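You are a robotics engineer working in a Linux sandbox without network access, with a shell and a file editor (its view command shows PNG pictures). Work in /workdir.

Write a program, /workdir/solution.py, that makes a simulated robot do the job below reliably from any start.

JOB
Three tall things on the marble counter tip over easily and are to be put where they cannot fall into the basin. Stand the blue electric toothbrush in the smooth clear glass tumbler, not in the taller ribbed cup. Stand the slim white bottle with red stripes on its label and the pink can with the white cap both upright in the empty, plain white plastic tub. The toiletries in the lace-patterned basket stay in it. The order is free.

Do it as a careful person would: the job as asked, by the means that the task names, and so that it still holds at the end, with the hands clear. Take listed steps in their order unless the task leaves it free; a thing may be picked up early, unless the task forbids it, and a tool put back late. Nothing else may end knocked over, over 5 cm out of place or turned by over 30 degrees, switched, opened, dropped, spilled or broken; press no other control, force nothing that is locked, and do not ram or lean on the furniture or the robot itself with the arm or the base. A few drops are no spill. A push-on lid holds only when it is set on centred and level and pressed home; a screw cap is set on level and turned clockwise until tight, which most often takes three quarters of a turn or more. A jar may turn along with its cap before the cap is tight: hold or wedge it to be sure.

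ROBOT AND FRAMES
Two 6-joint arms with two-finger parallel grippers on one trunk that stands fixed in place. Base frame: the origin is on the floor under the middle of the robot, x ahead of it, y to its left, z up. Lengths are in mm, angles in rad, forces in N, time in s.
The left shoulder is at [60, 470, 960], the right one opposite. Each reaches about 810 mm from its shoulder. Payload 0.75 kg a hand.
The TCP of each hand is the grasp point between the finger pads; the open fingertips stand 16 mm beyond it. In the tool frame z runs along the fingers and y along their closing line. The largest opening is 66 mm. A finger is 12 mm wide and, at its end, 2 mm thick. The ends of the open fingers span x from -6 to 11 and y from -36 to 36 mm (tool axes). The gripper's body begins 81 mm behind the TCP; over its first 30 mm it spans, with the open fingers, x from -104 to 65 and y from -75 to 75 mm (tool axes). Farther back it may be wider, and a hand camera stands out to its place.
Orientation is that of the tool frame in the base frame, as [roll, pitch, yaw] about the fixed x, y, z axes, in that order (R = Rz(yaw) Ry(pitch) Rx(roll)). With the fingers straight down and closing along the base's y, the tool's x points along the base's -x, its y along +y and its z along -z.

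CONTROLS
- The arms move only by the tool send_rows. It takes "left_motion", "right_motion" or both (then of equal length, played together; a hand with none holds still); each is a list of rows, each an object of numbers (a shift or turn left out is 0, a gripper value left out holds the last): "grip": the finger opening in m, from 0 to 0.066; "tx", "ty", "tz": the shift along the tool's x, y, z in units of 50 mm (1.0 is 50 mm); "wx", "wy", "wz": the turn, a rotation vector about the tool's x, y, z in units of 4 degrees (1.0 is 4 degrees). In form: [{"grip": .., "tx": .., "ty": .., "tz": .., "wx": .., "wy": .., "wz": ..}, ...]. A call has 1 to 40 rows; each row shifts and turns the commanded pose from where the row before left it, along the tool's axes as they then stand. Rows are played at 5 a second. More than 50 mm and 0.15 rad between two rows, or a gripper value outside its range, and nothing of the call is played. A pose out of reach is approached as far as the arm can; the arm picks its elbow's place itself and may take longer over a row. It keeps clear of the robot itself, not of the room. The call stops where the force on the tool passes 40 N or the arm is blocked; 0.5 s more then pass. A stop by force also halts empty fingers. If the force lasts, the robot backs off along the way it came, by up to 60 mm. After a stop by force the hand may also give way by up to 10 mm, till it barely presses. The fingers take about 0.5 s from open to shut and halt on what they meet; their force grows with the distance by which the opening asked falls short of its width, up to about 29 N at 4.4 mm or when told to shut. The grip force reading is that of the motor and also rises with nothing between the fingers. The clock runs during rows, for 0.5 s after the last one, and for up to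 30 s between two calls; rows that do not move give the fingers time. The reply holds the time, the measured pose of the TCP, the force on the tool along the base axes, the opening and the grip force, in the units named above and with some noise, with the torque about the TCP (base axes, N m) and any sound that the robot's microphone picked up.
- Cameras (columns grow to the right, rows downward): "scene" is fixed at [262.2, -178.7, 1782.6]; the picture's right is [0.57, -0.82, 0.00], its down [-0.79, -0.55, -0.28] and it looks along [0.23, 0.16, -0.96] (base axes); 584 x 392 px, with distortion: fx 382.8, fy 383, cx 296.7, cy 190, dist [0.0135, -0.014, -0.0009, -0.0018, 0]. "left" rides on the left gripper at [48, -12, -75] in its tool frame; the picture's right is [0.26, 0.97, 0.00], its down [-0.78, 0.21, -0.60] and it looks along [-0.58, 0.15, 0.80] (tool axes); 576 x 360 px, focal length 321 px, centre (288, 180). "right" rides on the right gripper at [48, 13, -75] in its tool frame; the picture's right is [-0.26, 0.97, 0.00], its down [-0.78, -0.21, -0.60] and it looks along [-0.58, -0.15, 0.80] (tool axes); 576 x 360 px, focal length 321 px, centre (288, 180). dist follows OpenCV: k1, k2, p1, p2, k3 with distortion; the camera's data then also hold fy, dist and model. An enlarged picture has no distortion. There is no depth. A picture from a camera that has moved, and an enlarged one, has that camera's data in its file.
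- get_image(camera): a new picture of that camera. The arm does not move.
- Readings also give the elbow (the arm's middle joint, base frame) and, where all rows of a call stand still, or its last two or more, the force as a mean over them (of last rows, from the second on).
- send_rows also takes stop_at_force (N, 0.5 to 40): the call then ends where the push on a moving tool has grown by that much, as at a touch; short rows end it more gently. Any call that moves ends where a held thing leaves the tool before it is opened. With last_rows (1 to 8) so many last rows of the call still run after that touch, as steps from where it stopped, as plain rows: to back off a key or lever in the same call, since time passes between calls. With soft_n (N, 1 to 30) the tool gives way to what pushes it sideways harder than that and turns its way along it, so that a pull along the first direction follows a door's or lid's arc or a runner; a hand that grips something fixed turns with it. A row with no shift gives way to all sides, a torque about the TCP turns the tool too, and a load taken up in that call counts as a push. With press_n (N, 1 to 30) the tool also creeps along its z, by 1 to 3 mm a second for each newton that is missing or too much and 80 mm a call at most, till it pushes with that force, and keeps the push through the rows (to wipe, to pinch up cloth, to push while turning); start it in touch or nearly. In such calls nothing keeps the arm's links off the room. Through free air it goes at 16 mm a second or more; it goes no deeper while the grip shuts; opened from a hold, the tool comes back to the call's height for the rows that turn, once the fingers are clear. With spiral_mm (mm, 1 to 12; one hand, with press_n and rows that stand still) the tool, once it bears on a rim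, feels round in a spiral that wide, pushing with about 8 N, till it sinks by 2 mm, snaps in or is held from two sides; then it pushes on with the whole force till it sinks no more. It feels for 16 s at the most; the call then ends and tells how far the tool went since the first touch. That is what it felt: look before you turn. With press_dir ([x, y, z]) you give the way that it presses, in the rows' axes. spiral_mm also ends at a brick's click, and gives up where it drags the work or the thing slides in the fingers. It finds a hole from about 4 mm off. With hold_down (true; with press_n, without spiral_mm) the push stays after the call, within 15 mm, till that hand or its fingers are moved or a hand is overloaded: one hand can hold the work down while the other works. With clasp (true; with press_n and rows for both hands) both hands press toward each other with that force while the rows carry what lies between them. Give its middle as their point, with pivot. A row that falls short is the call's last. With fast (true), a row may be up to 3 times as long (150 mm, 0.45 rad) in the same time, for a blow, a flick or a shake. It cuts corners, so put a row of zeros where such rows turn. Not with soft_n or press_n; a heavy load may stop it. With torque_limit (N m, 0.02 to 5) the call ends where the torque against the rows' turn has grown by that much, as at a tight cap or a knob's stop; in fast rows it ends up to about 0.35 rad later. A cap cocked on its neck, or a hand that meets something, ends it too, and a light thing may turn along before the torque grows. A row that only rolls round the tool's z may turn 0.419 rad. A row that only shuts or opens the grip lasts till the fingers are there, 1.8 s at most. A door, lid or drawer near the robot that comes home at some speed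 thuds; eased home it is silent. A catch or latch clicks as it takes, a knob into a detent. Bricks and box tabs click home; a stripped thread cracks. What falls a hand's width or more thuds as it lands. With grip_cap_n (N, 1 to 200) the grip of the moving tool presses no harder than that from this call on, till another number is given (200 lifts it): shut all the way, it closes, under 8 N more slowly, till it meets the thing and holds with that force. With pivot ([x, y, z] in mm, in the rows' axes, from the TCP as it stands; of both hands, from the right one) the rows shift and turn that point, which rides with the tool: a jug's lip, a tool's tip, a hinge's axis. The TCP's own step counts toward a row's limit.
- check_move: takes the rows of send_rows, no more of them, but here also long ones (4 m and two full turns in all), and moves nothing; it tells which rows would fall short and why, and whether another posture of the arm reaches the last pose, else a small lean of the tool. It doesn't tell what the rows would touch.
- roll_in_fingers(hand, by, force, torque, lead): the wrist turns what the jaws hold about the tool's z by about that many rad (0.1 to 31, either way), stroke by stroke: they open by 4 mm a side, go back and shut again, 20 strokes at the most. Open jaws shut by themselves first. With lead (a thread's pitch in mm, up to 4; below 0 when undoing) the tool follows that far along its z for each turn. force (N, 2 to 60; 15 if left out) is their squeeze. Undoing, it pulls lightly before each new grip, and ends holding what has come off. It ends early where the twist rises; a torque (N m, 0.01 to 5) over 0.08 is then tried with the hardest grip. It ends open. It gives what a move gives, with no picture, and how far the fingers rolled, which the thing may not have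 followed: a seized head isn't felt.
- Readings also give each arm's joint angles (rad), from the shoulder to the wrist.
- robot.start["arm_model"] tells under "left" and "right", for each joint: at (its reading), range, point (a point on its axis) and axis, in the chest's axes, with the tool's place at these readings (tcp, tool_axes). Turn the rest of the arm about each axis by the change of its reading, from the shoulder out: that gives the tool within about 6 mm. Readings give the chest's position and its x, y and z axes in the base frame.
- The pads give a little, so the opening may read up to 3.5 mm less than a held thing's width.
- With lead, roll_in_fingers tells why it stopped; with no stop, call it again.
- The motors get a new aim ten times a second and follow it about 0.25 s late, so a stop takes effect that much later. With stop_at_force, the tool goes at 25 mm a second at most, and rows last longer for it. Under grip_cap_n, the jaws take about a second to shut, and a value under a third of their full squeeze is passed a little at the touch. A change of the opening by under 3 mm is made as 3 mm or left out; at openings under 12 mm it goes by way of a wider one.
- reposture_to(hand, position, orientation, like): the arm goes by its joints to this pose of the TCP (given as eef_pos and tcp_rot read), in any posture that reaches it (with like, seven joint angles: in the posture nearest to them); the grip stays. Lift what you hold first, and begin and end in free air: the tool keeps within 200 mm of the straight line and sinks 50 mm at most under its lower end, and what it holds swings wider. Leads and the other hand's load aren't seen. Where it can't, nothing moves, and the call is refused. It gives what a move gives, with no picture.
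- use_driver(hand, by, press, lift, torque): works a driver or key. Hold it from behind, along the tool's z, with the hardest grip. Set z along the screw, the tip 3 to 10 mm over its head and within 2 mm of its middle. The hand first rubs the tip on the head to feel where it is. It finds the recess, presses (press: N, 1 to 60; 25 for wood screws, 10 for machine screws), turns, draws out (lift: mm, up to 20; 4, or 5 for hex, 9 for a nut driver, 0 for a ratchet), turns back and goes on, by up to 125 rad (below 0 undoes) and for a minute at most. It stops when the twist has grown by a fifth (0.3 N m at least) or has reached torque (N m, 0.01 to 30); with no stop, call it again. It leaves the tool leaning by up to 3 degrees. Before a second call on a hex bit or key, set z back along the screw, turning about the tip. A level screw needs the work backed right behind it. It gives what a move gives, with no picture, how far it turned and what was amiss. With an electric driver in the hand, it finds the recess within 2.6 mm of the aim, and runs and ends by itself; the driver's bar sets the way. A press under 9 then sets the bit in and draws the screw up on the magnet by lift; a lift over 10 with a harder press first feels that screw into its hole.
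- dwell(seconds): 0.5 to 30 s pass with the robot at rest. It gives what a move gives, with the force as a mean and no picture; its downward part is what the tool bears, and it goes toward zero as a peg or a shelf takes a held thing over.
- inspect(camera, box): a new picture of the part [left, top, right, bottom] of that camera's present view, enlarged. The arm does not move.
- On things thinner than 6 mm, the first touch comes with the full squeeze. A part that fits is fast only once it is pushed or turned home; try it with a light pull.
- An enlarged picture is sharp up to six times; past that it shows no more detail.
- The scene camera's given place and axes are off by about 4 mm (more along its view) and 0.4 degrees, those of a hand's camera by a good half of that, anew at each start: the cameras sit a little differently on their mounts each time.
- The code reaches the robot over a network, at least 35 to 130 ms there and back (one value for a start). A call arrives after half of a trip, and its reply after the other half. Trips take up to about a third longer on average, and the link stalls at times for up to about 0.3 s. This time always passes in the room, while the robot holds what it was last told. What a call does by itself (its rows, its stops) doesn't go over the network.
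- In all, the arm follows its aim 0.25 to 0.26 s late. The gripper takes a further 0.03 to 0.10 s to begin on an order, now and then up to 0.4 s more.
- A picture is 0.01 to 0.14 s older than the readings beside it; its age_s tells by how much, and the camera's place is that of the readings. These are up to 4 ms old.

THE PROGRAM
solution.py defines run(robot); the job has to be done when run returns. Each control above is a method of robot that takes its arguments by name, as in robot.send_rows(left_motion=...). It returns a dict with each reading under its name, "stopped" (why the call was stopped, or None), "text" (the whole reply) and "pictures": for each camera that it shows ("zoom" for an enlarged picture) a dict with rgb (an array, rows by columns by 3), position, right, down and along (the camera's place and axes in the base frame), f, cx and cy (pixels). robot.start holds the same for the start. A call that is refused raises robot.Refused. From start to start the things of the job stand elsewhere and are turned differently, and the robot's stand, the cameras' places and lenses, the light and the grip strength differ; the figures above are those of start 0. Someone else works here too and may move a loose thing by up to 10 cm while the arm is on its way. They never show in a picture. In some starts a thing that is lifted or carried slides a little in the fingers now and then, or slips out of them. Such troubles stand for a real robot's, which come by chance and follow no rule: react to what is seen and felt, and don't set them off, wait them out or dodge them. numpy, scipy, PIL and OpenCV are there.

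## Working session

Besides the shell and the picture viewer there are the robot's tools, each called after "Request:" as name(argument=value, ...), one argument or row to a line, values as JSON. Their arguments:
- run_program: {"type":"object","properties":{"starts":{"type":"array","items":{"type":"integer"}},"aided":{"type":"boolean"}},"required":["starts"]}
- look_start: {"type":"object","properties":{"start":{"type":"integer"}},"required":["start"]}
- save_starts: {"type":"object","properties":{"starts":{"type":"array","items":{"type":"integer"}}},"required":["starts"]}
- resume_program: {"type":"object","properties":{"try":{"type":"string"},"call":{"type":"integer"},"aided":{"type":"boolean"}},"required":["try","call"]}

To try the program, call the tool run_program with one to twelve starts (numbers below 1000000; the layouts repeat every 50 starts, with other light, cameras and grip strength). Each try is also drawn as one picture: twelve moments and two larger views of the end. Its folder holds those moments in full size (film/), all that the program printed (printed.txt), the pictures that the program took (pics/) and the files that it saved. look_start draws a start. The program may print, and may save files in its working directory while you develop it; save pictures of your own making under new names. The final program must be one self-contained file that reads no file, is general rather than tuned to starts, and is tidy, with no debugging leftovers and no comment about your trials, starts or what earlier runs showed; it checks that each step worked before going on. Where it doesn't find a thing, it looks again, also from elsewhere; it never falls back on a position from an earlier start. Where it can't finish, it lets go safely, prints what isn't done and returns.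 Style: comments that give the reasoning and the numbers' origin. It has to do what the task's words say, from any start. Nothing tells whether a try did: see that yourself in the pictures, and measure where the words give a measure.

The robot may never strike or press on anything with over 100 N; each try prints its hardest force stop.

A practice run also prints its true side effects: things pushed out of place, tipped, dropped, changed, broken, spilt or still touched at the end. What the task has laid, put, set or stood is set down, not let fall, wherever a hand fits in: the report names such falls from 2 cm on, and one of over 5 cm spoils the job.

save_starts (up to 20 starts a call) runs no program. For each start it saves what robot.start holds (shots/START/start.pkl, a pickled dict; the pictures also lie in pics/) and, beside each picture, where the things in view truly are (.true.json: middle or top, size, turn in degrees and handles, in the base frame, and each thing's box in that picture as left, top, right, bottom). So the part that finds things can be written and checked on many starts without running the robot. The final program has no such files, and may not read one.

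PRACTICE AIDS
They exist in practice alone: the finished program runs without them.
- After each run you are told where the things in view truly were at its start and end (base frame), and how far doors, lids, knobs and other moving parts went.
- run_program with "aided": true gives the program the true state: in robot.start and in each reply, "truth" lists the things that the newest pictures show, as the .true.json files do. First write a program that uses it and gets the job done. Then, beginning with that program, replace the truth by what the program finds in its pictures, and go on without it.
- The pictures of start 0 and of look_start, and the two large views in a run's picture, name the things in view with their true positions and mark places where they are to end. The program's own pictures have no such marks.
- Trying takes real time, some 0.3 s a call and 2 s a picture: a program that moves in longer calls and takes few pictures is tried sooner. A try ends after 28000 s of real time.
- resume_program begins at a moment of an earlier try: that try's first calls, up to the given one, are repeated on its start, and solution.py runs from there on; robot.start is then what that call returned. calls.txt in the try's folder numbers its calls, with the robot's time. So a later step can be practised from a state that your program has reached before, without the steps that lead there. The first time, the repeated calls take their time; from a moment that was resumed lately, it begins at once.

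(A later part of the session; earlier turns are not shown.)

```bash
cd /workdir; ls; ls src dev runs; wc -l src/*.py dev/*.py; cat src/a_head.py src/b_world.py
```

```text
dev
pics
runs
shots
solution.py
src
start0
dev:
aided1.py
calib.py
col.py
fspan.py
geo.py
h_bottle.png
h_brush.png
h_can.png
lib.py
logs.py
m0.png
m1.png
m2.png
m3.png
montage.py
o.png
o2.png
stats.py
teval.py
thand.py
theld.py
tplan.py
truth.py

runs:
003_start0
004_start22
005_start0
006_start0
007_start1
007_start10
007_start15
007_start18
007_start2
007_start3
007_start4
007_start5
007_start6
007_start7
007_start8
007_start9
008_start10
008_start11
008_start12
008_start13
008_start14
008_start15
008_start16
008_start17
008_start2
008_start7
008_start8
008_start9

src:
a_head.py
b_world.py
c_arm.py
d_plan.py
e_drive.py
f_cam.py
g_fit.py
h_hand.py
   41 src/a_head.py
  117 src/b_world.py
  172 src/c_arm.py
  127 src/d_plan.py
   80 src/e_drive.py
   98 src/f_cam.py
  156 src/g_fit.py
   42 src/h_hand.py
   94 dev/aided1.py
   43 dev/calib.py
   24 dev/col.py
   21 dev/fspan.py
   31 dev/geo.py
    3 dev/lib.py
   17 dev/logs.py
   15 dev/montage.py
   16 dev/stats.py
   17 dev/teval.py
   24 dev/thand.py
   17 dev/theld.py
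   27 dev/tplan.py
   17 dev/truth.py
 1199 total
"""Stand the toothbrush in the tumbler, and the bottle and the can in the tub.

Lengths are in mm, angles in rad, all in the robot's base frame.
"""
import itertools
from dataclasses import dataclass, replace
from functools import cached_property, lru_cache

import cv2
import numpy as np
from scipy.spatial.transform import Rotation

UP = np.array([0.0, 0.0, 1.0])
COUNTER = 895.0  # height of the marble top


class Trouble(Exception):
    """A step did not work; the caller looks again and decides how to go on."""


def unit(v):
    return v / np.linalg.norm(v, axis=-1, keepdims=True)


def heading(angle):
    return np.stack([np.cos(angle), np.sin(angle), np.zeros_like(angle)], -1)


def ramp(value, low, high):
    return np.clip((value - low) / (high - low), 0, 1)


def grid(*ranges):
    """All combinations of the values, one to a row."""
    return np.stack(np.meshgrid(*ranges, indexing="ij"), -1).reshape(-1, len(ranges)).astype(float)


def wrap(angle):
    return (angle + np.pi) % (2 * np.pi) - np.pi


# ---------------------------------------------------------------------------
# The things and the room. All sizes were measured in enlarged pictures.
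# ---------------------------------------------------------------------------

# Outlines of the three tall things, as (height over the foot, radius).
PROFILE = {
    "brush": np.array([(0, 15), (106, 15), (123, 12.2), (146, 7.3), (146.5, 6.1), (172, 4.7),
                       (203, 3.6), (215, 4.8)]),
    "bottle": np.array([(0, 22), (99, 22), (103, 20.1), (116, 12.7), (142, 12.2)]),
    "can": np.array([(0, 22.7), (176, 22.7), (178.8, 21.5), (180, 18.7)]),
}
# Their colours as (up to this height, colour); the can's bare foot mirrors the marble.
WHITE, PINK, BLUE, BARE = range(4)
PAINT = {"brush": ((146, BLUE), (215, WHITE)), "bottle": ((142, WHITE),),
         "can": ((35, BARE), (133, PINK), (138, BARE), (180, WHITE))}
SEAMS = {"brush": (146,), "bottle": (116,), "can": (133, 138)}  # lines that run round them
# Each is held high up, so that it hangs plumb and the hand stays over the rims:
# the brush by its neck (far from its button at 90), the others by their caps.
GRIP_HEIGHT = {"brush": 160.0, "bottle": 127.0, "can": 148.0}
HOME = {"brush": "glass", "bottle": "tub", "can": "tub"}
FLOOR = {"glass": 12.0, "tub": 4.0}  # inner floor over the counter
RIM = {"glass": 92.0, "tub": 78.0}
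GLASS_RADIUS = 38.5  # middle of the tumbler's rim
TUB_HALF = np.array([60.5, 78.0])  # outer edge of the tub's lip
TUB_CORNER = 14.0
TUB_FLOOR_HALF = np.array([49.0, 66.5])


def radius_at(name, height):
    return np.interp(height, *PROFILE[name].T)


def length_of(name):
    return PROFILE[name][-1, 0]


@dataclass
class Thing:
    """A loose thing: the middle of its foot, its axis and (the tub) its turn."""
    name: str
    foot: np.ndarray
    axis: np.ndarray
    yaw: float = 0.0

    def at(self, height):
        return self.foot + np.multiply.outer(height, self.axis)


def prism(x, y, top, half=(0, 0), yaw=0.0, radius=0.0, wall=0.0):
    """An upright solid: a rectangle grown by radius; with wall, only its shell."""
    return (x, y, COUNTER + top, half[0], half[1], yaw, radius, wall)


def fixtures(shift):
    """What stands fixed round the work, given the room's shift against the robot."""
    solids = np.array([
        prism(1330, 0, 2000, half=(500, 2000)),  # back wall with the mirror's frame
        prism(838, 825, 2000, half=(500, 500)),  # door post
        prism(930, 813, 2000, half=(500, 500)),  # tiled side wall
        prism(750, 142, 128, half=(55, 130), yaw=-0.12, radius=16),  # basket
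        prism(768, 125, 215, half=(5, 95), yaw=-0.12, radius=28),  # its back row
        prism(712, 64, 237, half=(28, 0), yaw=0.79, radius=14),  # gel tube in it
        prism(714, 143, 177, radius=19),  # deodorant in it
        prism(719, 208, 143, half=(0, 30), yaw=-0.09, radius=10),  # floss card in it
        prism(804, -105, 56, radius=31),  # wax tin
        prism(794, -188, 125, radius=43),  # ribbed cup
        prism(752, -490, 85, half=(0, 105), radius=42),  # taps
        prism(640, -493, 300, half=(120, 0), radius=16),  # spout
    ])
    solids[:, :2] += shift
    return solids


def solids_of(thing):
    """Prisms that enclose a loose thing."""
    x, y, z = thing.foot
    if thing.name == "glass":
        return [prism(x, y, RIM["glass"], radius=GLASS_RADIUS, wall=2)]
    if thing.name == "tub":
        return [prism(x, y, RIM["tub"], TUB_HALF - TUB_CORNER, thing.yaw, TUB_CORNER - 4, wall=4)]
    # (from, to, radius): the brush's button and head stand out to 23 and 20.
    parts = {"brush": [(0, 100, 23), (100, 140, 15), (140, 195, 8), (195, 215, 20)],
             "bottle": [(0, 108, 22), (108, 142, 13)],
             "can": [(0, 180, 23)]}[thing.name]
    lean = np.hypot(*thing.axis[:2])
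    yaw = np.arctan2(thing.axis[1], thing.axis[0])
    solids = []
    for low, high, radius in parts:
        x, y, _ = thing.at((low + high) / 2)
        top = max(thing.at(low)[2], thing.at(high)[2]) + radius * lean - COUNTER
        solids.append(prism(x, y, top, ((high - low) / 2 * lean, 0), yaw, radius))
    return solids


def gather(room, things, without=()):
    loose = [s for t in things.values() if t.name not in without for s in solids_of(t)]
    return np.vstack([room] + loose)


def gap_to(solids, centres, radii):
    """Least gap between spheres (..., k, 3) and the solids or the counter."""
    c = centres.astype(np.float32)
    gap = c[..., 2] - np.float32(COUNTER)
    for x, y, top, hx, hy, yaw, radius, wall in solids.astype(np.float32):
        dx, dy = c[..., 0] - x, c[..., 1] - y
        u = np.abs(dx * np.cos(yaw) + dy * np.sin(yaw)) - hx
        v = np.abs(dy * np.cos(yaw) - dx * np.sin(yaw)) - hy
        side = np.sqrt(np.maximum(u, 0) ** 2 + np.maximum(v, 0) ** 2) - radius
        side += np.minimum(np.maximum(u, v), 0)
        if wall:
            side = np.abs(side) - wall
        over = c[..., 2] - top
        outside = np.sqrt(np.maximum(side, 0) ** 2 + np.maximum(over, 0) ** 2)
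        gap = np.minimum(gap, outside + np.minimum(np.maximum(side, over), 0))
    return (gap - radii).min(-1)
```

```bash
cd /workdir; cat src/c_arm.py src/d_plan.py
```

```text
# ---------------------------------------------------------------------------
# The arms. A pose is (x, y, z, yaw, pitch, roll): the fingers point along the
# compass bearing yaw, pitch below level, and close level when roll is 0.
# ---------------------------------------------------------------------------

UPPER_ARM, FOREARM, HAND = 305.9, 300.0, 199.7  # from robot.start["arm_model"]
# From shoulder to wrist. The elbow's friction (3 N m) reads as a force along the arm,
# which passes the robot's 40 N stop when the arm is stretched beyond this.
LONGEST_SPAN = 590.0
SHOULDER = {"left": np.array([60.0, 470.0, 960.0]), "right": np.array([60.0, -470.0, 960.0])}
SIDE = {"left": 1, "right": -1}
OPEN = 66.0
# Over the robot's own table, where an arm hides nothing of the counter.
PARK = {side: np.array([125.0, 190.0 * s, 1130.0, -0.9 * s, 1.3, 0.0]) for side, s in SIDE.items()}

# Spheres (x, y, z, radius) in tool axes. A finger's y counts from its inner face.
FINGER = np.array([(2, 2, 12, 5), (-2, 4, 0, 5), (6, 4, 0, 5), (-6, 7, -15, 7), (10, 7, -15, 7),
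                   (-9, 11, -32, 9), (13, 11, -32, 9), (-10, 14, -55, 14), (14, 14, -55, 14)])
PALM = np.array([(x, y, -93, 19) for x in (-10, 12) for y in (-58, -30, 0, 30, 58)]
                + [(0, 0, -125, 32), (0, 0, -160, 32), (0, 0, -200, 40),
                   (-45, 0, -125, 18), (-78, 0, -112, 33)])
# Spheres along the forearm, as (distance from the elbow, radius).
FOREARM_SPHERES = np.array([(0, 52), (50, 42), (100, 30), (140, 30), (180, 34), (215, 40),
                            (255, 44)])


def axes_of(pose):
    """The tool's axes as the columns of a matrix, for any stack of poses."""
    yaw, pitch, roll = pose[..., 3], pose[..., 4, None], pose[..., 5, None]
    ahead, across = heading(yaw), heading(yaw + np.pi / 2)
    z = ahead * np.cos(pitch) - UP * np.sin(pitch)
    under = -ahead * np.sin(pitch) - UP * np.cos(pitch)
    return np.stack([under * np.cos(roll) + across * np.sin(roll),
                     across * np.cos(roll) - under * np.sin(roll), z], -1)


def pose_of(position, axes, like):
    """The pose for a place and axes, with angles near to those of like."""
    z = axes[:, 2]
    # With the fingers nearly plumb, yaw and roll are one turn: the roll is kept.
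    y = axes[:, 1] * np.cos(like[5]) + axes[:, 0] * np.sin(like[5])
    yaw = np.arctan2(-y[0], y[1])
    if abs(z[2]) < 0.95:
        yaw += wrap(2 * (np.arctan2(z[1], z[0]) - yaw)) / 2
    pitch = np.arctan2(-z[2], z @ heading(yaw))
    across = heading(yaw + np.pi / 2)
    roll = np.arctan2(axes[:, 0] @ across, axes[:, 1] @ across)
    angles = like[3:] + wrap(np.array([yaw, pitch, roll]) - like[3:])
    return np.concatenate([position, angles])


def shifted(pose, shift):
    return pose + np.concatenate([shift, np.zeros_like(shift)], -1)


def posture(side, pose):
    """Elbow, wrist, the wrist's three angles and how far the joints are from trouble.

    That slack is in mm, an angle counting 100 mm a radian. Trouble is a joint's
    stop, a stretched arm, or a straight wrist, where its two roll axes line up.
    """
    axes = axes_of(pose)
    wrist = pose[..., :3] - HAND * axes[..., 2]
    out = wrist - SHOULDER[side]
    span = np.linalg.norm(out, axis=-1)
    bearing = np.arctan2(out[..., 1], out[..., 0])
    rise = np.arcsin(out[..., 2] / span) + np.arccos(np.clip(
        (UPPER_ARM ** 2 + span ** 2 - FOREARM ** 2) / (2 * UPPER_ARM * span), -1, 1))
    elbow = SHOULDER[side] + UPPER_ARM * (heading(bearing) * np.cos(rise)[..., None]
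                                          + UP * np.sin(rise)[..., None])
    z = unit(wrist - elbow)
    y = heading(bearing + np.pi / 2)
    m = np.stack([np.cross(y, z), y, z], -2) @ axes
    twist = np.arctan2(m[..., 1, 2], m[..., 0, 2])
    bend = np.arccos(np.clip(m[..., 2, 2], -1, 1))
    roll = np.arctan2(m[..., 2, 1], -m[..., 2, 0])
    slack = np.minimum.reduce([
        LONGEST_SPAN - span, span - 220, 100 * (2.2 - rise), 100 * (bend - 0.17),
        100 * (2.15 - bend), 100 * (2.8 - np.abs(twist)), 100 * (3.0 - np.abs(roll))])
    return elbow, wrist, np.stack([twist, bend, roll], -1), slack


def raised(side, pose, height):
    """A pose lifted by height; a nearly stretched arm draws in so as to stretch no more."""
    out = posture(side, pose)[1] - SHOULDER[side]
    span = np.maximum(np.linalg.norm(out, axis=-1, keepdims=True), LONGEST_SPAN - 15)
    level = out * [1, 1, 0]
    excess = np.linalg.norm(level, axis=-1, keepdims=True) - np.sqrt(span ** 2 - (out[..., 2:] + height) ** 2)
    return shifted(pose, height * UP - np.maximum(excess, 0) * unit(level))


def arm_spheres(side, pose, opening=OPEN, load=None):
    """Spheres that enclose the arm, its hand and what that holds; and the slack."""
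    fingers = [(FINGER + [0, opening / 2, 0, 0]) * [1, s, 1, 1] for s in (1, -1)]
    camera = [(49, -13 * SIDE[side], -83, 17)]
    hand = np.vstack([PALM, camera] + fingers + ([] if load is None else [load]))
    elbow, wrist, _, slack = posture(side, pose)
    share = FOREARM_SPHERES[:, :1] / FOREARM
    centres = np.concatenate([
        elbow[..., None, :] * (1 - share) + wrist[..., None, :] * share,
        pose[..., None, :3] + hand[:, :3] @ np.swapaxes(axes_of(pose), -1, -2)], -2)
    return centres, np.concatenate([FOREARM_SPHERES[:, 1], hand[:, 3]]), slack


def load_spheres(held):
    """Spheres round a thing whose foot and axis are given in tool axes."""
    heights = np.arange(18.0, length_of(held.name), 20.0)
    return np.column_stack([held.at(heights), np.maximum(radius_at(held.name, heights), 12) + 2])


def clearance(side, pose, solids, opening=OPEN, load=None):
    centres, radii, slack = arm_spheres(side, pose, opening, load)
    return gap_to(solids, centres, radii), slack


def risk(gap, slack):
    """Cost of a pose. The arm is some 5 to 10 mm off its plan, which sets the scale."""
    soft = np.exp(-np.maximum(gap, 0) / 8) + 0.3 * np.exp(-np.maximum(slack, 0) / 8)
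    return soft + np.maximum(-gap, 0) / 4 + 3 * (slack < 0) + np.maximum(-slack, 0) / 4


def path_steps(path):
    """Length of each step of a path; a turn counts as the way the wrist goes round."""
    step = np.diff(path, axis=-2)
    return np.sqrt((step[..., :3] ** 2).sum(-1) + ((HAND * step[..., 3:]) ** 2).sum(-1))


def route(side, start, goal, solids, opening=OPEN, load=None, tilt=True):
    """A smooth path from start to goal that keeps well clear, and its least gap.

    It is a Bezier curve whose three inner points are found by the cross-entropy
    method. Without tilt, pitch and roll go evenly, so that a load stays upright.
    """
    rng = np.random.default_rng(0)

    def curves(inner, count):
        t = np.linspace(0, 1, count)[:, None]
        k = np.arange(5)
        weights = np.array([1, 4, 6, 4, 1]) * t ** k * (1 - t) ** (4 - k)
        ends = np.ones(inner.shape[:-2] + (1, 1))
        return weights @ np.concatenate([ends * start, inner, ends * goal], -2)

    def cost(paths):
        steps = path_steps(paths)
        danger = risk(*clearance(side, paths, solids, opening, load))[..., 1:]
        spin = np.abs(np.diff(posture(side, paths)[2], axis=-2)).max(-1)
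        return ((steps + 5) * (0.02 + danger)).sum(-1) + (2 * spin + 10 * spin ** 2).sum(-1)

    line = np.linspace(start, goal, 5)[1:4]
    free = np.array([1, 1, 1, 1, tilt, 0]) * min(1.0, 0.3 + path_steps(np.array([start, goal]))[0] / 300)
    best = None
    for lift, width in ((50, 1.0), (150, 1.6), (0, 2.2)):
        mean = shifted(line, np.tile(lift * UP, (3, 1)))
        spread = width * np.array([70, 70, 70, 0.35, 0.3, 0]) * free * np.ones((3, 1))
        elite = np.array([line, mean])
        for _ in range(9):
            tries = np.concatenate([elite, mean + spread * rng.standard_normal((70, 3, 6))])
            elite = tries[np.argsort(cost(curves(tries, 26)))[:10]]
            mean, spread = elite.mean(0), 0.4 * spread + 0.6 * elite.std(0)
        path = curves(elite[0], 120)
        gap, slack = clearance(side, path, solids, opening, load)
        spin = np.abs(np.diff(posture(side, path)[2], axis=0)).max()
        # The ends are given, so the way between them need be no better than they are.
        sound = slack.min() >= min(0, slack[0], slack[-1]) - 0.5 and spin < 0.5
        least = gap.min() if sound else -np.inf
        if best is None or least > best[1]:
            best = path, least
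        if least >= min(20, gap[0] - 3, gap[-1] - 3):
            break
    return best


# ---------------------------------------------------------------------------
# Choosing the order, the arm and the hand's bearing. No thing is in reach from
# straight above, so each is taken on a slant and set down at that same pitch.
# ---------------------------------------------------------------------------

STAND_OFF = 75.0  # from here the hand comes straight in; the tips are then clear of the can
HOVER = 22.0  # a carried foot waits this high over a rim
LIFT = 25.0  # a thing rises straight by this much before it is carried off
PITCHES = np.radians(np.arange(6, 61, 6))
BEARINGS = np.radians(np.arange(-90, 121, 7.5))


@dataclass
class Job:
    """One thing's move: the arm, and the hand's poses at the take and the set-down."""
    name: str
    side: str
    take: np.ndarray
    put: np.ndarray
    cost: float


def way_in(pose):
    """Direction of the last approach. At half the pitch, the camera sees the thing well."""
    pitch = pose[..., 4, None] / 2
    return heading(pose[..., 3]) * np.cos(pitch) - UP * np.sin(pitch)


def backed_off(pose, distance):
    return shifted(pose, -distance * way_in(pose))


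def release_width(name):
    """Wide enough to leave the thing with 9 mm a side, no wider: its neighbour is near."""
    return OPEN if name == "brush" else min(OPEN, 2 * radius_at(name, GRIP_HEIGHT[name]) + 32)


def pose_costs(side, point, solids, opening, rise=None):
    """Cost, for every pitch and bearing, of coming in to a point and rising from it."""
    pitch, bearing = np.meshgrid(PITCHES, -SIDE[side] * BEARINGS, indexing="ij")
    poses = np.zeros(pitch.shape + (6,))
    poses[..., :3], poses[..., 3], poses[..., 4] = point, bearing, pitch
    above = raised(side, poses, LIFT) if rise is None else shifted(poses, rise * UP)
    stages = np.stack([backed_off(poses, STAND_OFF * k / 3) for k in range(4)]
                      + [(poses + above) / 2, above], -2)
    reachable = posture(side, stages)[3].min(-1) > 0
    cost = np.full(pitch.shape, np.inf)
    if reachable.any():
        danger = risk(*clearance(side, stages[reachable], solids, opening))
        cost[reachable] = danger.max(-1) + danger.mean(-1)
    return poses, cost


def put_costs(side, name, spot, solids):
    home = HOME[name]
    return pose_costs(side, spot + GRIP_HEIGHT[name] * UP, solids, release_width(name),
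                      RIM[home] - FLOOR[home] + HOVER)


def jobs_for(name, spot, room, things):
    """The best way, for each arm and pitch, to bring a thing to a spot; cheapest first."""
    solids = gather(room, things, without=[name])
    jobs = []
    for side in SIDE:
        takes, take_cost = pose_costs(side, things[name].at(GRIP_HEIGHT[name]), solids, OPEN)
        if name == "brush":
            take_cost[PITCHES > 0.55] = np.inf  # steeper, and the fingers touch its head
        if np.isinf(take_cost).all():
            continue
        puts, put_cost = put_costs(side, name, spot, solids)
        # The arm's errors cancel best when the wrist stands alike at both ends.
        change = posture(side, takes)[2][:, :, None] - posture(side, puts)[2][:, None]
        total = take_cost[:, :, None] + put_cost[:, None] + 0.03 * (change ** 2).sum(-1)
        total += 0.1 * (PITCHES[:, None, None] - 0.7) ** 2  # the camera sees most at 40 degrees
        for k, table in enumerate(total):
            i, j = np.unravel_index(table.argmin(), table.shape)
            if np.isfinite(table[i, j]):
                jobs.append(Job(name, side, takes[k, i], puts[k, j], table[i, j]))
    return sorted(jobs, key=lambda job: job.cost)


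def in_tub_axes(tub, point):
    offset = point - tub.foot
    return np.stack([offset @ heading(tub.yaw), offset @ heading(tub.yaw + np.pi / 2)], -1)


def is_in(thing, vessel):
    if vessel.name == "glass":
        return np.hypot(*(thing.foot - vessel.foot)[:2]) < GLASS_RADIUS - 8
    return bool((np.abs(in_tub_axes(vessel, thing.foot)) < TUB_FLOOR_HALF - 5).all())


def spots_for(name, things):
    """Where a thing's foot may be set down."""
    vessel = things[HOME[name]]
    floor = vessel.foot + FLOOR[vessel.name] * UP
    if vessel.name == "glass":
        return [floor]
    axes = np.array([heading(vessel.yaw), heading(vessel.yaw + np.pi / 2)])
    mate = things.get("can" if name == "bottle" else "bottle")
    if mate is None or not is_in(mate, vessel):
        # Toward a corner, 12 mm from two walls, which leaves the second one the most room.
        return [floor + (TUB_FLOOR_HALF - 35) * (i, j) @ axes for i in (1, -1) for j in (1, -1)]
    places = grid(range(-26, 27), range(-44, 45))
    to_wall = (TUB_FLOOR_HALF - np.abs(places)).min(-1) - 23
    to_mate = np.linalg.norm(places - in_tub_axes(vessel, mate.foot), axis=-1) - 45
    # The slanted wall guides a foot, while a touch may topple the mate: it gets 7 mm more.
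    return [floor + places[np.minimum(to_wall, to_mate - 7).argmax()] @ axes]


def plan(todo, room, things):
    """Tries every order and spot. Gives the first moves, those of the best plan first."""
    firsts = []
    for name in todo:
        rest = [other for other in todo if other != name]
        for spot in spots_for(name, things):
            jobs = jobs_for(name, spot, room, things)
            if not jobs:
                continue
            later = 0.0
            if rest:
                after = plan(rest, room, {**things, name: Thing(name, spot, UP)})
                later = after[0].cost if after else 50.0
            firsts += [replace(job, cost=job.cost + later) for job in jobs[:4]]
    return sorted(firsts, key=lambda job: job.cost)
```

```bash
cd /workdir; cat src/e_drive.py src/f_cam.py
```

```text
# ---------------------------------------------------------------------------
# Driving an arm
# ---------------------------------------------------------------------------

# Longest step of a row (five a second) in free air, with a load, and close to things.
FREE, CARRY, CLOSE = 36.0, 20.0, 9.0


class Arm:
    """One arm. Rows count from the commanded pose, so that is kept here as aim."""

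    def __init__(self, robot, side):
        self.robot, self.side = robot, side
        self.pose = np.array([0, 0, 0, 0, np.pi / 2, 0.0])
        self.read(robot.start)
        self.aim = self.pose.copy()

    def read(self, reply):
        axes = Rotation.from_euler("xyz", reply[self.side + "_tcp_rot"]).as_matrix()
        self.pose = pose_of(np.array(reply[self.side + "_eef_pos"]), axes, self.pose)
        self.width = reply[self.side + "_grip_width"]
        self.force = np.array(reply[self.side + "_wrist_force"])

    def send(self, poses, grip=None, **options):
        """Plays the poses as rows. Gives why the call was cut short, or None."""
        chain = np.vstack([self.aim, poses])
        axes = axes_of(chain)
        shifts = np.einsum("nji,nj->ni", axes[:-1], np.diff(chain[:, :3], axis=0)) / 50
        turns = Rotation.from_matrix(np.swapaxes(axes[:-1], 1, 2) @ axes[1:]).as_rotvec(True) / 4
        rows = [dict(zip(("tx", "ty", "tz", "wx", "wy", "wz"), map(float, row)))
                for row in np.hstack([shifts, turns])]
        if grip is not None:
            for row, width in zip(rows, np.broadcast_to(grip, len(rows))):
                row["grip"] = float(width) / 1000
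        reply = self.robot.send_rows(**{self.side + "_motion": rows}, **options)
        self.pose = chain[-1]
        self.read(reply)
        cut = reply["stopped"] or ("out of reach" if "out of reach" in reply["text"] else None)
        # A call that is cut short leaves the command where the tool is.
        self.aim = self.pose.copy() if cut else chain[-1]
        return cut

    def follow(self, path, pace, **options):
        """Goes along a path that begins at aim, easing in and out of it."""
        spin = np.abs(wrap(np.diff(posture(self.side, path)[2], axis=0))).max(-1)
        turns = Rotation.from_matrix(axes_of(path))
        turn = (turns[:-1].inv() * turns[1:]).magnitude()
        # At the free pace a row turns the tool by 0.13 rad at most (0.15 is the limit),
        # and a joint of the wrist by 0.17.
        steps = np.maximum.reduce([path_steps(path), 275 * turn, 210 * spin]) + 1e-6
        way = np.concatenate([[0], np.cumsum(steps)])
        pieces = int(way[-1] / pace / 34) + 1  # a call takes 40 rows
        count = int(way[-1] / pieces / pace) + 3
        speed = np.minimum(np.minimum(np.arange(count) + 1, count - np.arange(count)), 3)
        for piece in range(pieces):
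            marks = (piece + np.cumsum(speed) / speed.sum()) * way[-1] / pieces
            cut = self.send(np.column_stack([np.interp(marks, way, c) for c in path.T]), **options)
            if cut:
                return cut
        return None

    def go(self, goal, pace=CLOSE, **options):
        """Moves the command straight to goal."""
        return self.follow(np.linspace(self.aim, goal, 12), pace, **options)

    def shift(self, by, pace=CLOSE, **options):
        return self.go(shifted(self.aim, by), pace, **options)

    def step_to(self, goal, pace=CLOSE, **options):
        """Moves by what is missing to goal.

        The soft joints rest up to 15 mm off the command, by much the same as long
        as the way goes on alike; so a few steps one after another end within 2 mm.
        """
        return self.go(self.aim + goal - self.pose, pace, **options)

    def grip(self, width, rows=4, **options):
        self.send(np.tile(self.aim, (rows, 1)), grip=width, **options)


# ---------------------------------------------------------------------------
# Pictures
# ---------------------------------------------------------------------------

SHADE=1.0; CREST=7; STEP=0.7
GRAIN = 0.03  # a change of log brightness per pixel that grain and soft shade stay under


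class View:
    """A picture with its camera: a pinhole, as enlarged and hand pictures are."""

    def __init__(self, picture):
        self.rgb = picture["rgb"]
        self.position = np.asarray(picture["position"], float)
        self.axes = np.array([picture["right"], picture["down"], picture["along"]], float)
        self.f = picture["f"]
        self.centre = np.array([picture["cx"], picture["cy"]]) - 0.5  # in array indices
        self.size = np.array(self.rgb.shape[1::-1])

    def project(self, points):
        local = (points - self.position) @ self.axes.T
        return local[..., :2] / np.maximum(local[..., 2:], 1.0) * self.f + self.centre

    @cached_property
    def tints(self):
        """Logarithms of red and blue over green, which the light's strength leaves alone.

        They are about (0, 0) for white, (0.35, -0.35) for the marble, (0.9, 0) for the
        can and (-0.6, 0.45) for the brush; colour casts move them by 0.07. The third
        is 0 for what is as dark as the robot, and 1 for what is lighter.
        """
        image = np.log(cv2.GaussianBlur(self.rgb.astype(np.float32), (0, 0), 0.8) + 8)
        return image[..., 0] - image[..., 1], image[..., 2] - image[..., 1], ramp(image.max(-1), 3.5, 4.2)

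    @cached_property
    def colours(self):
        """How white, pink and blue each pixel is, from 0 to 1; nothing counts as bare."""
        red, blue, lit = self.tints
        return np.dstack([ramp(np.hypot(red, blue), 0.42, 0.22) * lit,
                          ramp(red + blue, 0.2, 0.4) * ramp(red, 0.1, 0.25),
                          ramp(blue - red, 0.3, 0.6), np.zeros_like(lit)])

    @cached_property
    def marble(self):
        red, blue, lit = self.tints
        return ramp(red - blue, 0.25, 0.45) * ramp(-blue, 0.08, 0.18) * lit

    @cached_property
    def edges(self):
        """Each pixel's edge as (cos, sin) of its normal's doubled angle.

        It is 1 long on the crest of any clear edge, faint or strong, so that a white
        cap before grey tiles counts as much as a black finger does.
        """
        image = np.log(self.rgb.astype(np.float32) + 16)
        # Taking off a wider blur leaves little of the soft shading on round things.
        image = cv2.GaussianBlur(image, (0, 0), 0.7) - SHADE * cv2.GaussianBlur(image, (0, 0), 3.0)
        gy, gx = np.gradient(image, axis=(0, 1))
        xx, yy, xy = (gx * gx).mean(-1), (gy * gy).mean(-1), (gx * gy).mean(-1)
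        crest = cv2.dilate(xx + yy, np.ones((CREST, CREST))) + GRAIN ** 2
        return np.dstack([xx - yy, 2 * xy]) / crest[..., None]

    def blurred_edges(self, blur):
        """The edges, widened for a rough search; their crests stay 1 high."""
        return cv2.GaussianBlur(self.edges, (0, 0), blur) * np.float32(np.hypot(1, blur))


def sample(image, pixels):
    """The image at pixels of shape (n, m, 2); 0 outside of it."""
    return cv2.remap(image, pixels.astype(np.float32), None, cv2.INTER_LINEAR)


def enlarge(robot, low, high, tiles=1):
    """The scene camera's view of a box, pieced together from tiles x tiles enlargements."""
    whole = View(robot.start["pictures"]["scene"])
    pixels = whole.project(grid(*zip(low, high)))
    first = np.clip(pixels.min(0), 0, whole.size - 40)
    last = np.clip(pixels.max(0), first + 40, whole.size)
    step = (last - first) / tiles
    parts = []
    for cell in itertools.product(range(tiles), repeat=2):
        box = np.concatenate([np.maximum(first + step * cell - 3, 0),
                              np.minimum(first + step * cell + step + 3, whole.size)])
        parts.append(robot.inspect(camera="scene", box=[int(b) for b in box])["pictures"]["zoom"])
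    if tiles == 1:
        return View(parts[0])
    f = min(part["f"] for part in parts)
    centre = (whole.centre - first) * f / whole.f
    size = tuple(int(n) for n in (last - first) * f / whole.f)
    rgb = np.zeros(size[::-1] + (3,), np.uint8)
    for part in map(View, parts):
        scale = f / part.f
        move = np.column_stack([scale * np.eye(2), centre - scale * part.centre])
        inside = cv2.warpAffine(np.full(part.rgb.shape[:2], 255, np.uint8), move, size) == 255
        rgb[inside] = cv2.warpAffine(part.rgb, move, size)[inside]
    return View({**parts[0], "rgb": rgb, "f": f, "cx": centre[0] + 0.5, "cy": centre[1] + 0.5})
```

```bash
cd /workdir; cat src/g_fit.py src/h_hand.py
```

```text
# ---------------------------------------------------------------------------
# Fitting shapes to a picture. A shape is drawn for many guesses at once, as
# strokes, which should lie on edges, and patches, which should show a colour.
# ---------------------------------------------------------------------------

class Lathe:
    """How a round thing looks. Angles round its axis count from the camera's side."""

    def __init__(self, name):
        profile = PROFILE[name]
        knots = np.vstack([(0, 0), profile, (profile[-1, 0], 0)]).astype(float)
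        sides = np.diff(knots, axis=0)
        self.knots = knots[:-1]
        self.normals = unit(sides[:, ::-1] * [-1, 1]) + [0, 1e-9]  # (along, outward)
        # Either half of the outline climbs each band of the profile at the angle where
        # that turns away from the camera, and runs round the knots from band to band.
        # A stroke's end is (height, radius, band, other band, share of the other's angle).
        strokes, patches = [], []
        for band, (knot, side) in enumerate(zip(knots, sides)):
            length = np.linalg.norm(side)
            turn = self.normals[band - 1, 1] * self.normals[band, 0] - self.normals[band - 1, 0] * self.normals[band, 1]
            if band and turn > 0:
                cuts = np.linspace(0, 1, 2 + int(knot[1] / 4 * min(1, 2 * turn)))
                strokes += [[(*knot, band - 1, band, t) for t in pair] for pair in zip(cuts, cuts[1:])]
            if side[0] > 0:
                cuts = np.linspace(0, 1, 2 + int(length / 7))
                strokes += [[(*(knot + t * side), band, band, 0) for t in pair]
                            for pair in zip(cuts, cuts[1:])]
            count = 1 + int(length / 18)
            for t in (np.arange(count) + 0.5) / count if band else ():
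                height, radius = knot + t * side
                patches += [(height, radius, band, share, length / count)
                            for share in (-0.7, -0.24, 0.24, 0.7)]
        # Seams are short, but little else tells height and distance: they count threefold.
        self.weights = np.array([1.0] * len(strokes) + [3.0 / len(SEAMS[name])] * 5 * len(SEAMS[name]))
        for height in SEAMS[name]:
            # The angle of band 0, the foot's underside, stands for 0 here.
            band = np.searchsorted(profile[:, 0], height)
            cuts = np.linspace(1, 0, 6)
            strokes += [[(height, radius_at(name, height), 0, band, t) for t in pair]
                        for pair in zip(cuts, cuts[1:])]
        self.stroke_table, self.patch_table = np.array(strokes), np.array(patches)
        tops, colours = map(np.array, zip(*PAINT[name]))
        self.stroke_colours = colours[np.searchsorted(tops, self.stroke_table[:, 0, 0])]
        self.patch_colours = colours[np.searchsorted(tops, self.patch_table[:, 0])]

    def seen_from(self, eye, foot, axis):
        """The things' own axes, the eye in them, and the angle where each band turns away."""
        along = ((eye - foot) * axis).sum(-1, keepdims=True)
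        toward = eye - foot - along * axis
        apart = np.linalg.norm(toward, axis=-1, keepdims=True) + 1e-6
        frame = np.stack([axis, toward / apart, np.cross(axis, toward) / apart], 1)
        slope = self.normals[:, 0] / self.normals[:, 1]
        limits = np.arccos(np.clip((self.knots[:, 1] - slope * (along - self.knots[:, 0])) / apart, -1, 1))
        limits[:, 0] = 0
        return frame, along, apart, limits

    @staticmethod
    def points(foot, frame, height, radius, angle):
        local = np.stack([np.broadcast_to(height, angle.shape), radius * np.cos(angle),
                          radius * np.sin(angle)], -1)
        return foot[:, None] + local @ frame

    def strokes(self, eye, foot, axis):
        frame, _, _, limits = self.seen_from(eye, foot, axis)
        height, radius, first, second, share = self.stroke_table.reshape(-1, 5).T
        angle = limits[:, first.astype(int)] * (1 - share) + limits[:, second.astype(int)] * share
        # A band that faces the camera all round, or nowhere, has no outline.
        weight = ((first != second) | ((angle > 0) & (angle < np.pi)))[:, ::2] * self.weights
        right, left = (self.points(foot, frame, height, radius, s * angle) for s in (1, -1))
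        return (np.hstack([right[:, ::2], left[:, 1::2]]), np.hstack([right[:, 1::2], left[:, ::2]]),
                np.tile(weight, 2), np.tile(self.stroke_colours, 2))

    def patches(self, eye, foot, axis):
        frame, along, apart, limits = self.seen_from(eye, foot, axis)
        height, radius, band, share, length = self.patch_table.T
        limit, normal = limits[:, band.astype(int)], self.normals[band.astype(int)]
        angle = limit * share
        facing = normal[:, 0] * (along - height) + normal[:, 1] * (apart * np.cos(angle) - radius)
        area = np.maximum(facing, 0) * length * radius * limit
        return self.points(foot, frame, height, radius, angle), area, self.patch_colours


LATHES = {name: Lathe(name) for name in PROFILE}


def pick(found, colours):
    return found[:, np.arange(len(colours)), colours]


class Judge:
    """Tells how well shapes fit a picture, forgiving about blur pixels of misfit."""

    def __init__(self, view, blur, white, seen=None):
        self.view, self.blur = view, blur
        seen = np.ones(view.rgb.shape[:2], np.float32) if seen is None else seen
        self.edges = np.dstack([view.blurred_edges(blur), seen])
        self.colours = cv2.GaussianBlur(view.colours, (0, 0), blur) * np.float32([white, 1, 1, 0])

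    def outline(self, starts, ends, weight, colours):
        """How much of the strokes lies on edges and parts their colour from another.

        Strokes run anticlockwise round their colour. Also gives the share in sight.
        """
        a, b = self.view.project(starts), self.view.project(ends)
        dx, dy = np.moveaxis(b - a, -1, 0)
        length = np.hypot(dx, dy) + 1e-6
        middle, outward = (a + b) / 2, np.stack([-dy, dx], -1) / length[..., None]
        found = sample(self.edges, middle)
        edge = ((dy * dy - dx * dx) * found[..., 0] - 2 * dx * dy * found[..., 1]) / length ** 2
        inner, outer = (pick(sample(self.colours, middle + s * (1.5 + self.blur) * outward), colours)
                        for s in (-1, 1))
        length = length * weight
        seen = length * found[..., 2]
        matched = (seen * (np.minimum(edge, 1) + STEP * (inner - outer))).sum(-1)
        # The 60 pixels keep a short piece from winning by chance.
        return matched / (seen.sum(-1) + 60), seen.sum(-1) / length.sum(-1)

    def paint(self, points, area, colours):
        """How much of what is in sight of the patches shows their colours."""
        pixels = self.view.project(points)
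        area = area / area.sum(-1, keepdims=True) * sample(self.edges, pixels)[..., 2] * (colours != BARE)
        return (area * pick(sample(self.colours, pixels), colours)).sum(-1) / (area.sum(-1) + 0.03)


def in_parts(score, guesses):
    return np.concatenate([score(guesses[i:i + 2000]) for i in range(0, len(guesses), 2000)])


def best_apart(guesses, scores, apart, count):
    """The best guesses, each differing from all better ones by more than apart."""
    order = np.argsort(-scores)[:4000]
    picks = []
    while len(order) and len(picks) < count:
        picks.append(guesses[order[0]])
        order = order[(np.abs(guesses[order] - picks[-1]) > apart).any(-1)]
    return np.array(picks)


def climb(score, guesses, spread, rounds):
    """Improves each guess by random tries; gives them and their scores, best first.

    The cloud of tries takes on the shape of its best ones, and so follows ridges.
    """
    rng = np.random.default_rng(0)
    count, size = guesses.shape
    cloud = np.tile(np.diag(np.square(spread, dtype=float)), (count, 1, 1))
    for _ in range(rounds):
        steps = rng.standard_normal((count, 64, size)) @ np.linalg.cholesky(cloud).swapaxes(1, 2)
        steps[:, 0] = 0
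        scores = score((guesses[:, None] + steps).reshape(-1, size)).reshape(count, -1)
        elite = np.take_along_axis(steps, np.argsort(-scores)[:, :8, None], 1)
        guesses = guesses + np.average(elite, 1, 0.7 ** np.arange(8))
        cloud = 0.45 * cloud + 0.55 * elite.swapaxes(1, 2) @ elite / 8
    scores = score(guesses)
    return guesses[np.argsort(-scores)], -np.sort(-scores)
# ---------------------------------------------------------------------------
# Seeing a thing between the fingers
# ---------------------------------------------------------------------------

def locate_close(view, guess, reach, lean):
    """Fits a thing near to a guess in a hand's picture; gives it and the fit's quality.

    reach is how far to search sideways, along the thing and away from the camera.
    The result is as the arm's readings have it, so that their errors cancel.
    """
    lathe, height = LATHES[guess.name], GRIP_HEIGHT[guess.name]
    centre = guess.at(height)
    away = unit(centre - view.position)
    sideways = unit(np.cross(guess.axis, away))
    moves = np.array([sideways, guess.axis, away])
    leans = np.array([sideways, np.cross(sideways, guess.axis)])

    def place(g):
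        axis = unit(guess.axis + g[:, 3:] @ leans)
        return centre + g[:, :3] @ moves - height * axis, axis

    def scorer(blur):
        judge = Judge(view, blur, WH)

        def score(g):
            foot, axis = place(g)
            return (judge.outline(*lathe.strokes(view.position, foot, axis))[0]
                    + PW * judge.paint(*lathe.patches(view.position, foot, axis))
                    - 0.02 * ((g / [*reach, lean, lean / 2]) ** 2).sum(-1))
        return score

    # Each step moves the outline by 5 to 7 pixels.
    steps = np.array([0.022, 0.022, 0.075, 0, 0]) * np.linalg.norm(centre - view.position) + [0, 0, 0, 0.05, 0.03]
    guesses = grid(*[step * np.arange(-int(r / step), int(r / step) + 1)
                     for r, step in zip([*reach, lean, 0], steps)])
    rough = scorer(4.0)
    guesses = best_apart(guesses, in_parts(rough, guesses), 1.5 * steps, 12)
    guesses, _ = climb(scorer(2.5), guesses, steps / 2, 5)
    guesses, scores = climb(scorer(0.8), guesses[:4], steps / 4, 14)
    foot, axis = place(guesses[:1])
    return Thing(guess.name, foot[0], axis[0]), scores[0]
WH=.25; PW=0
```

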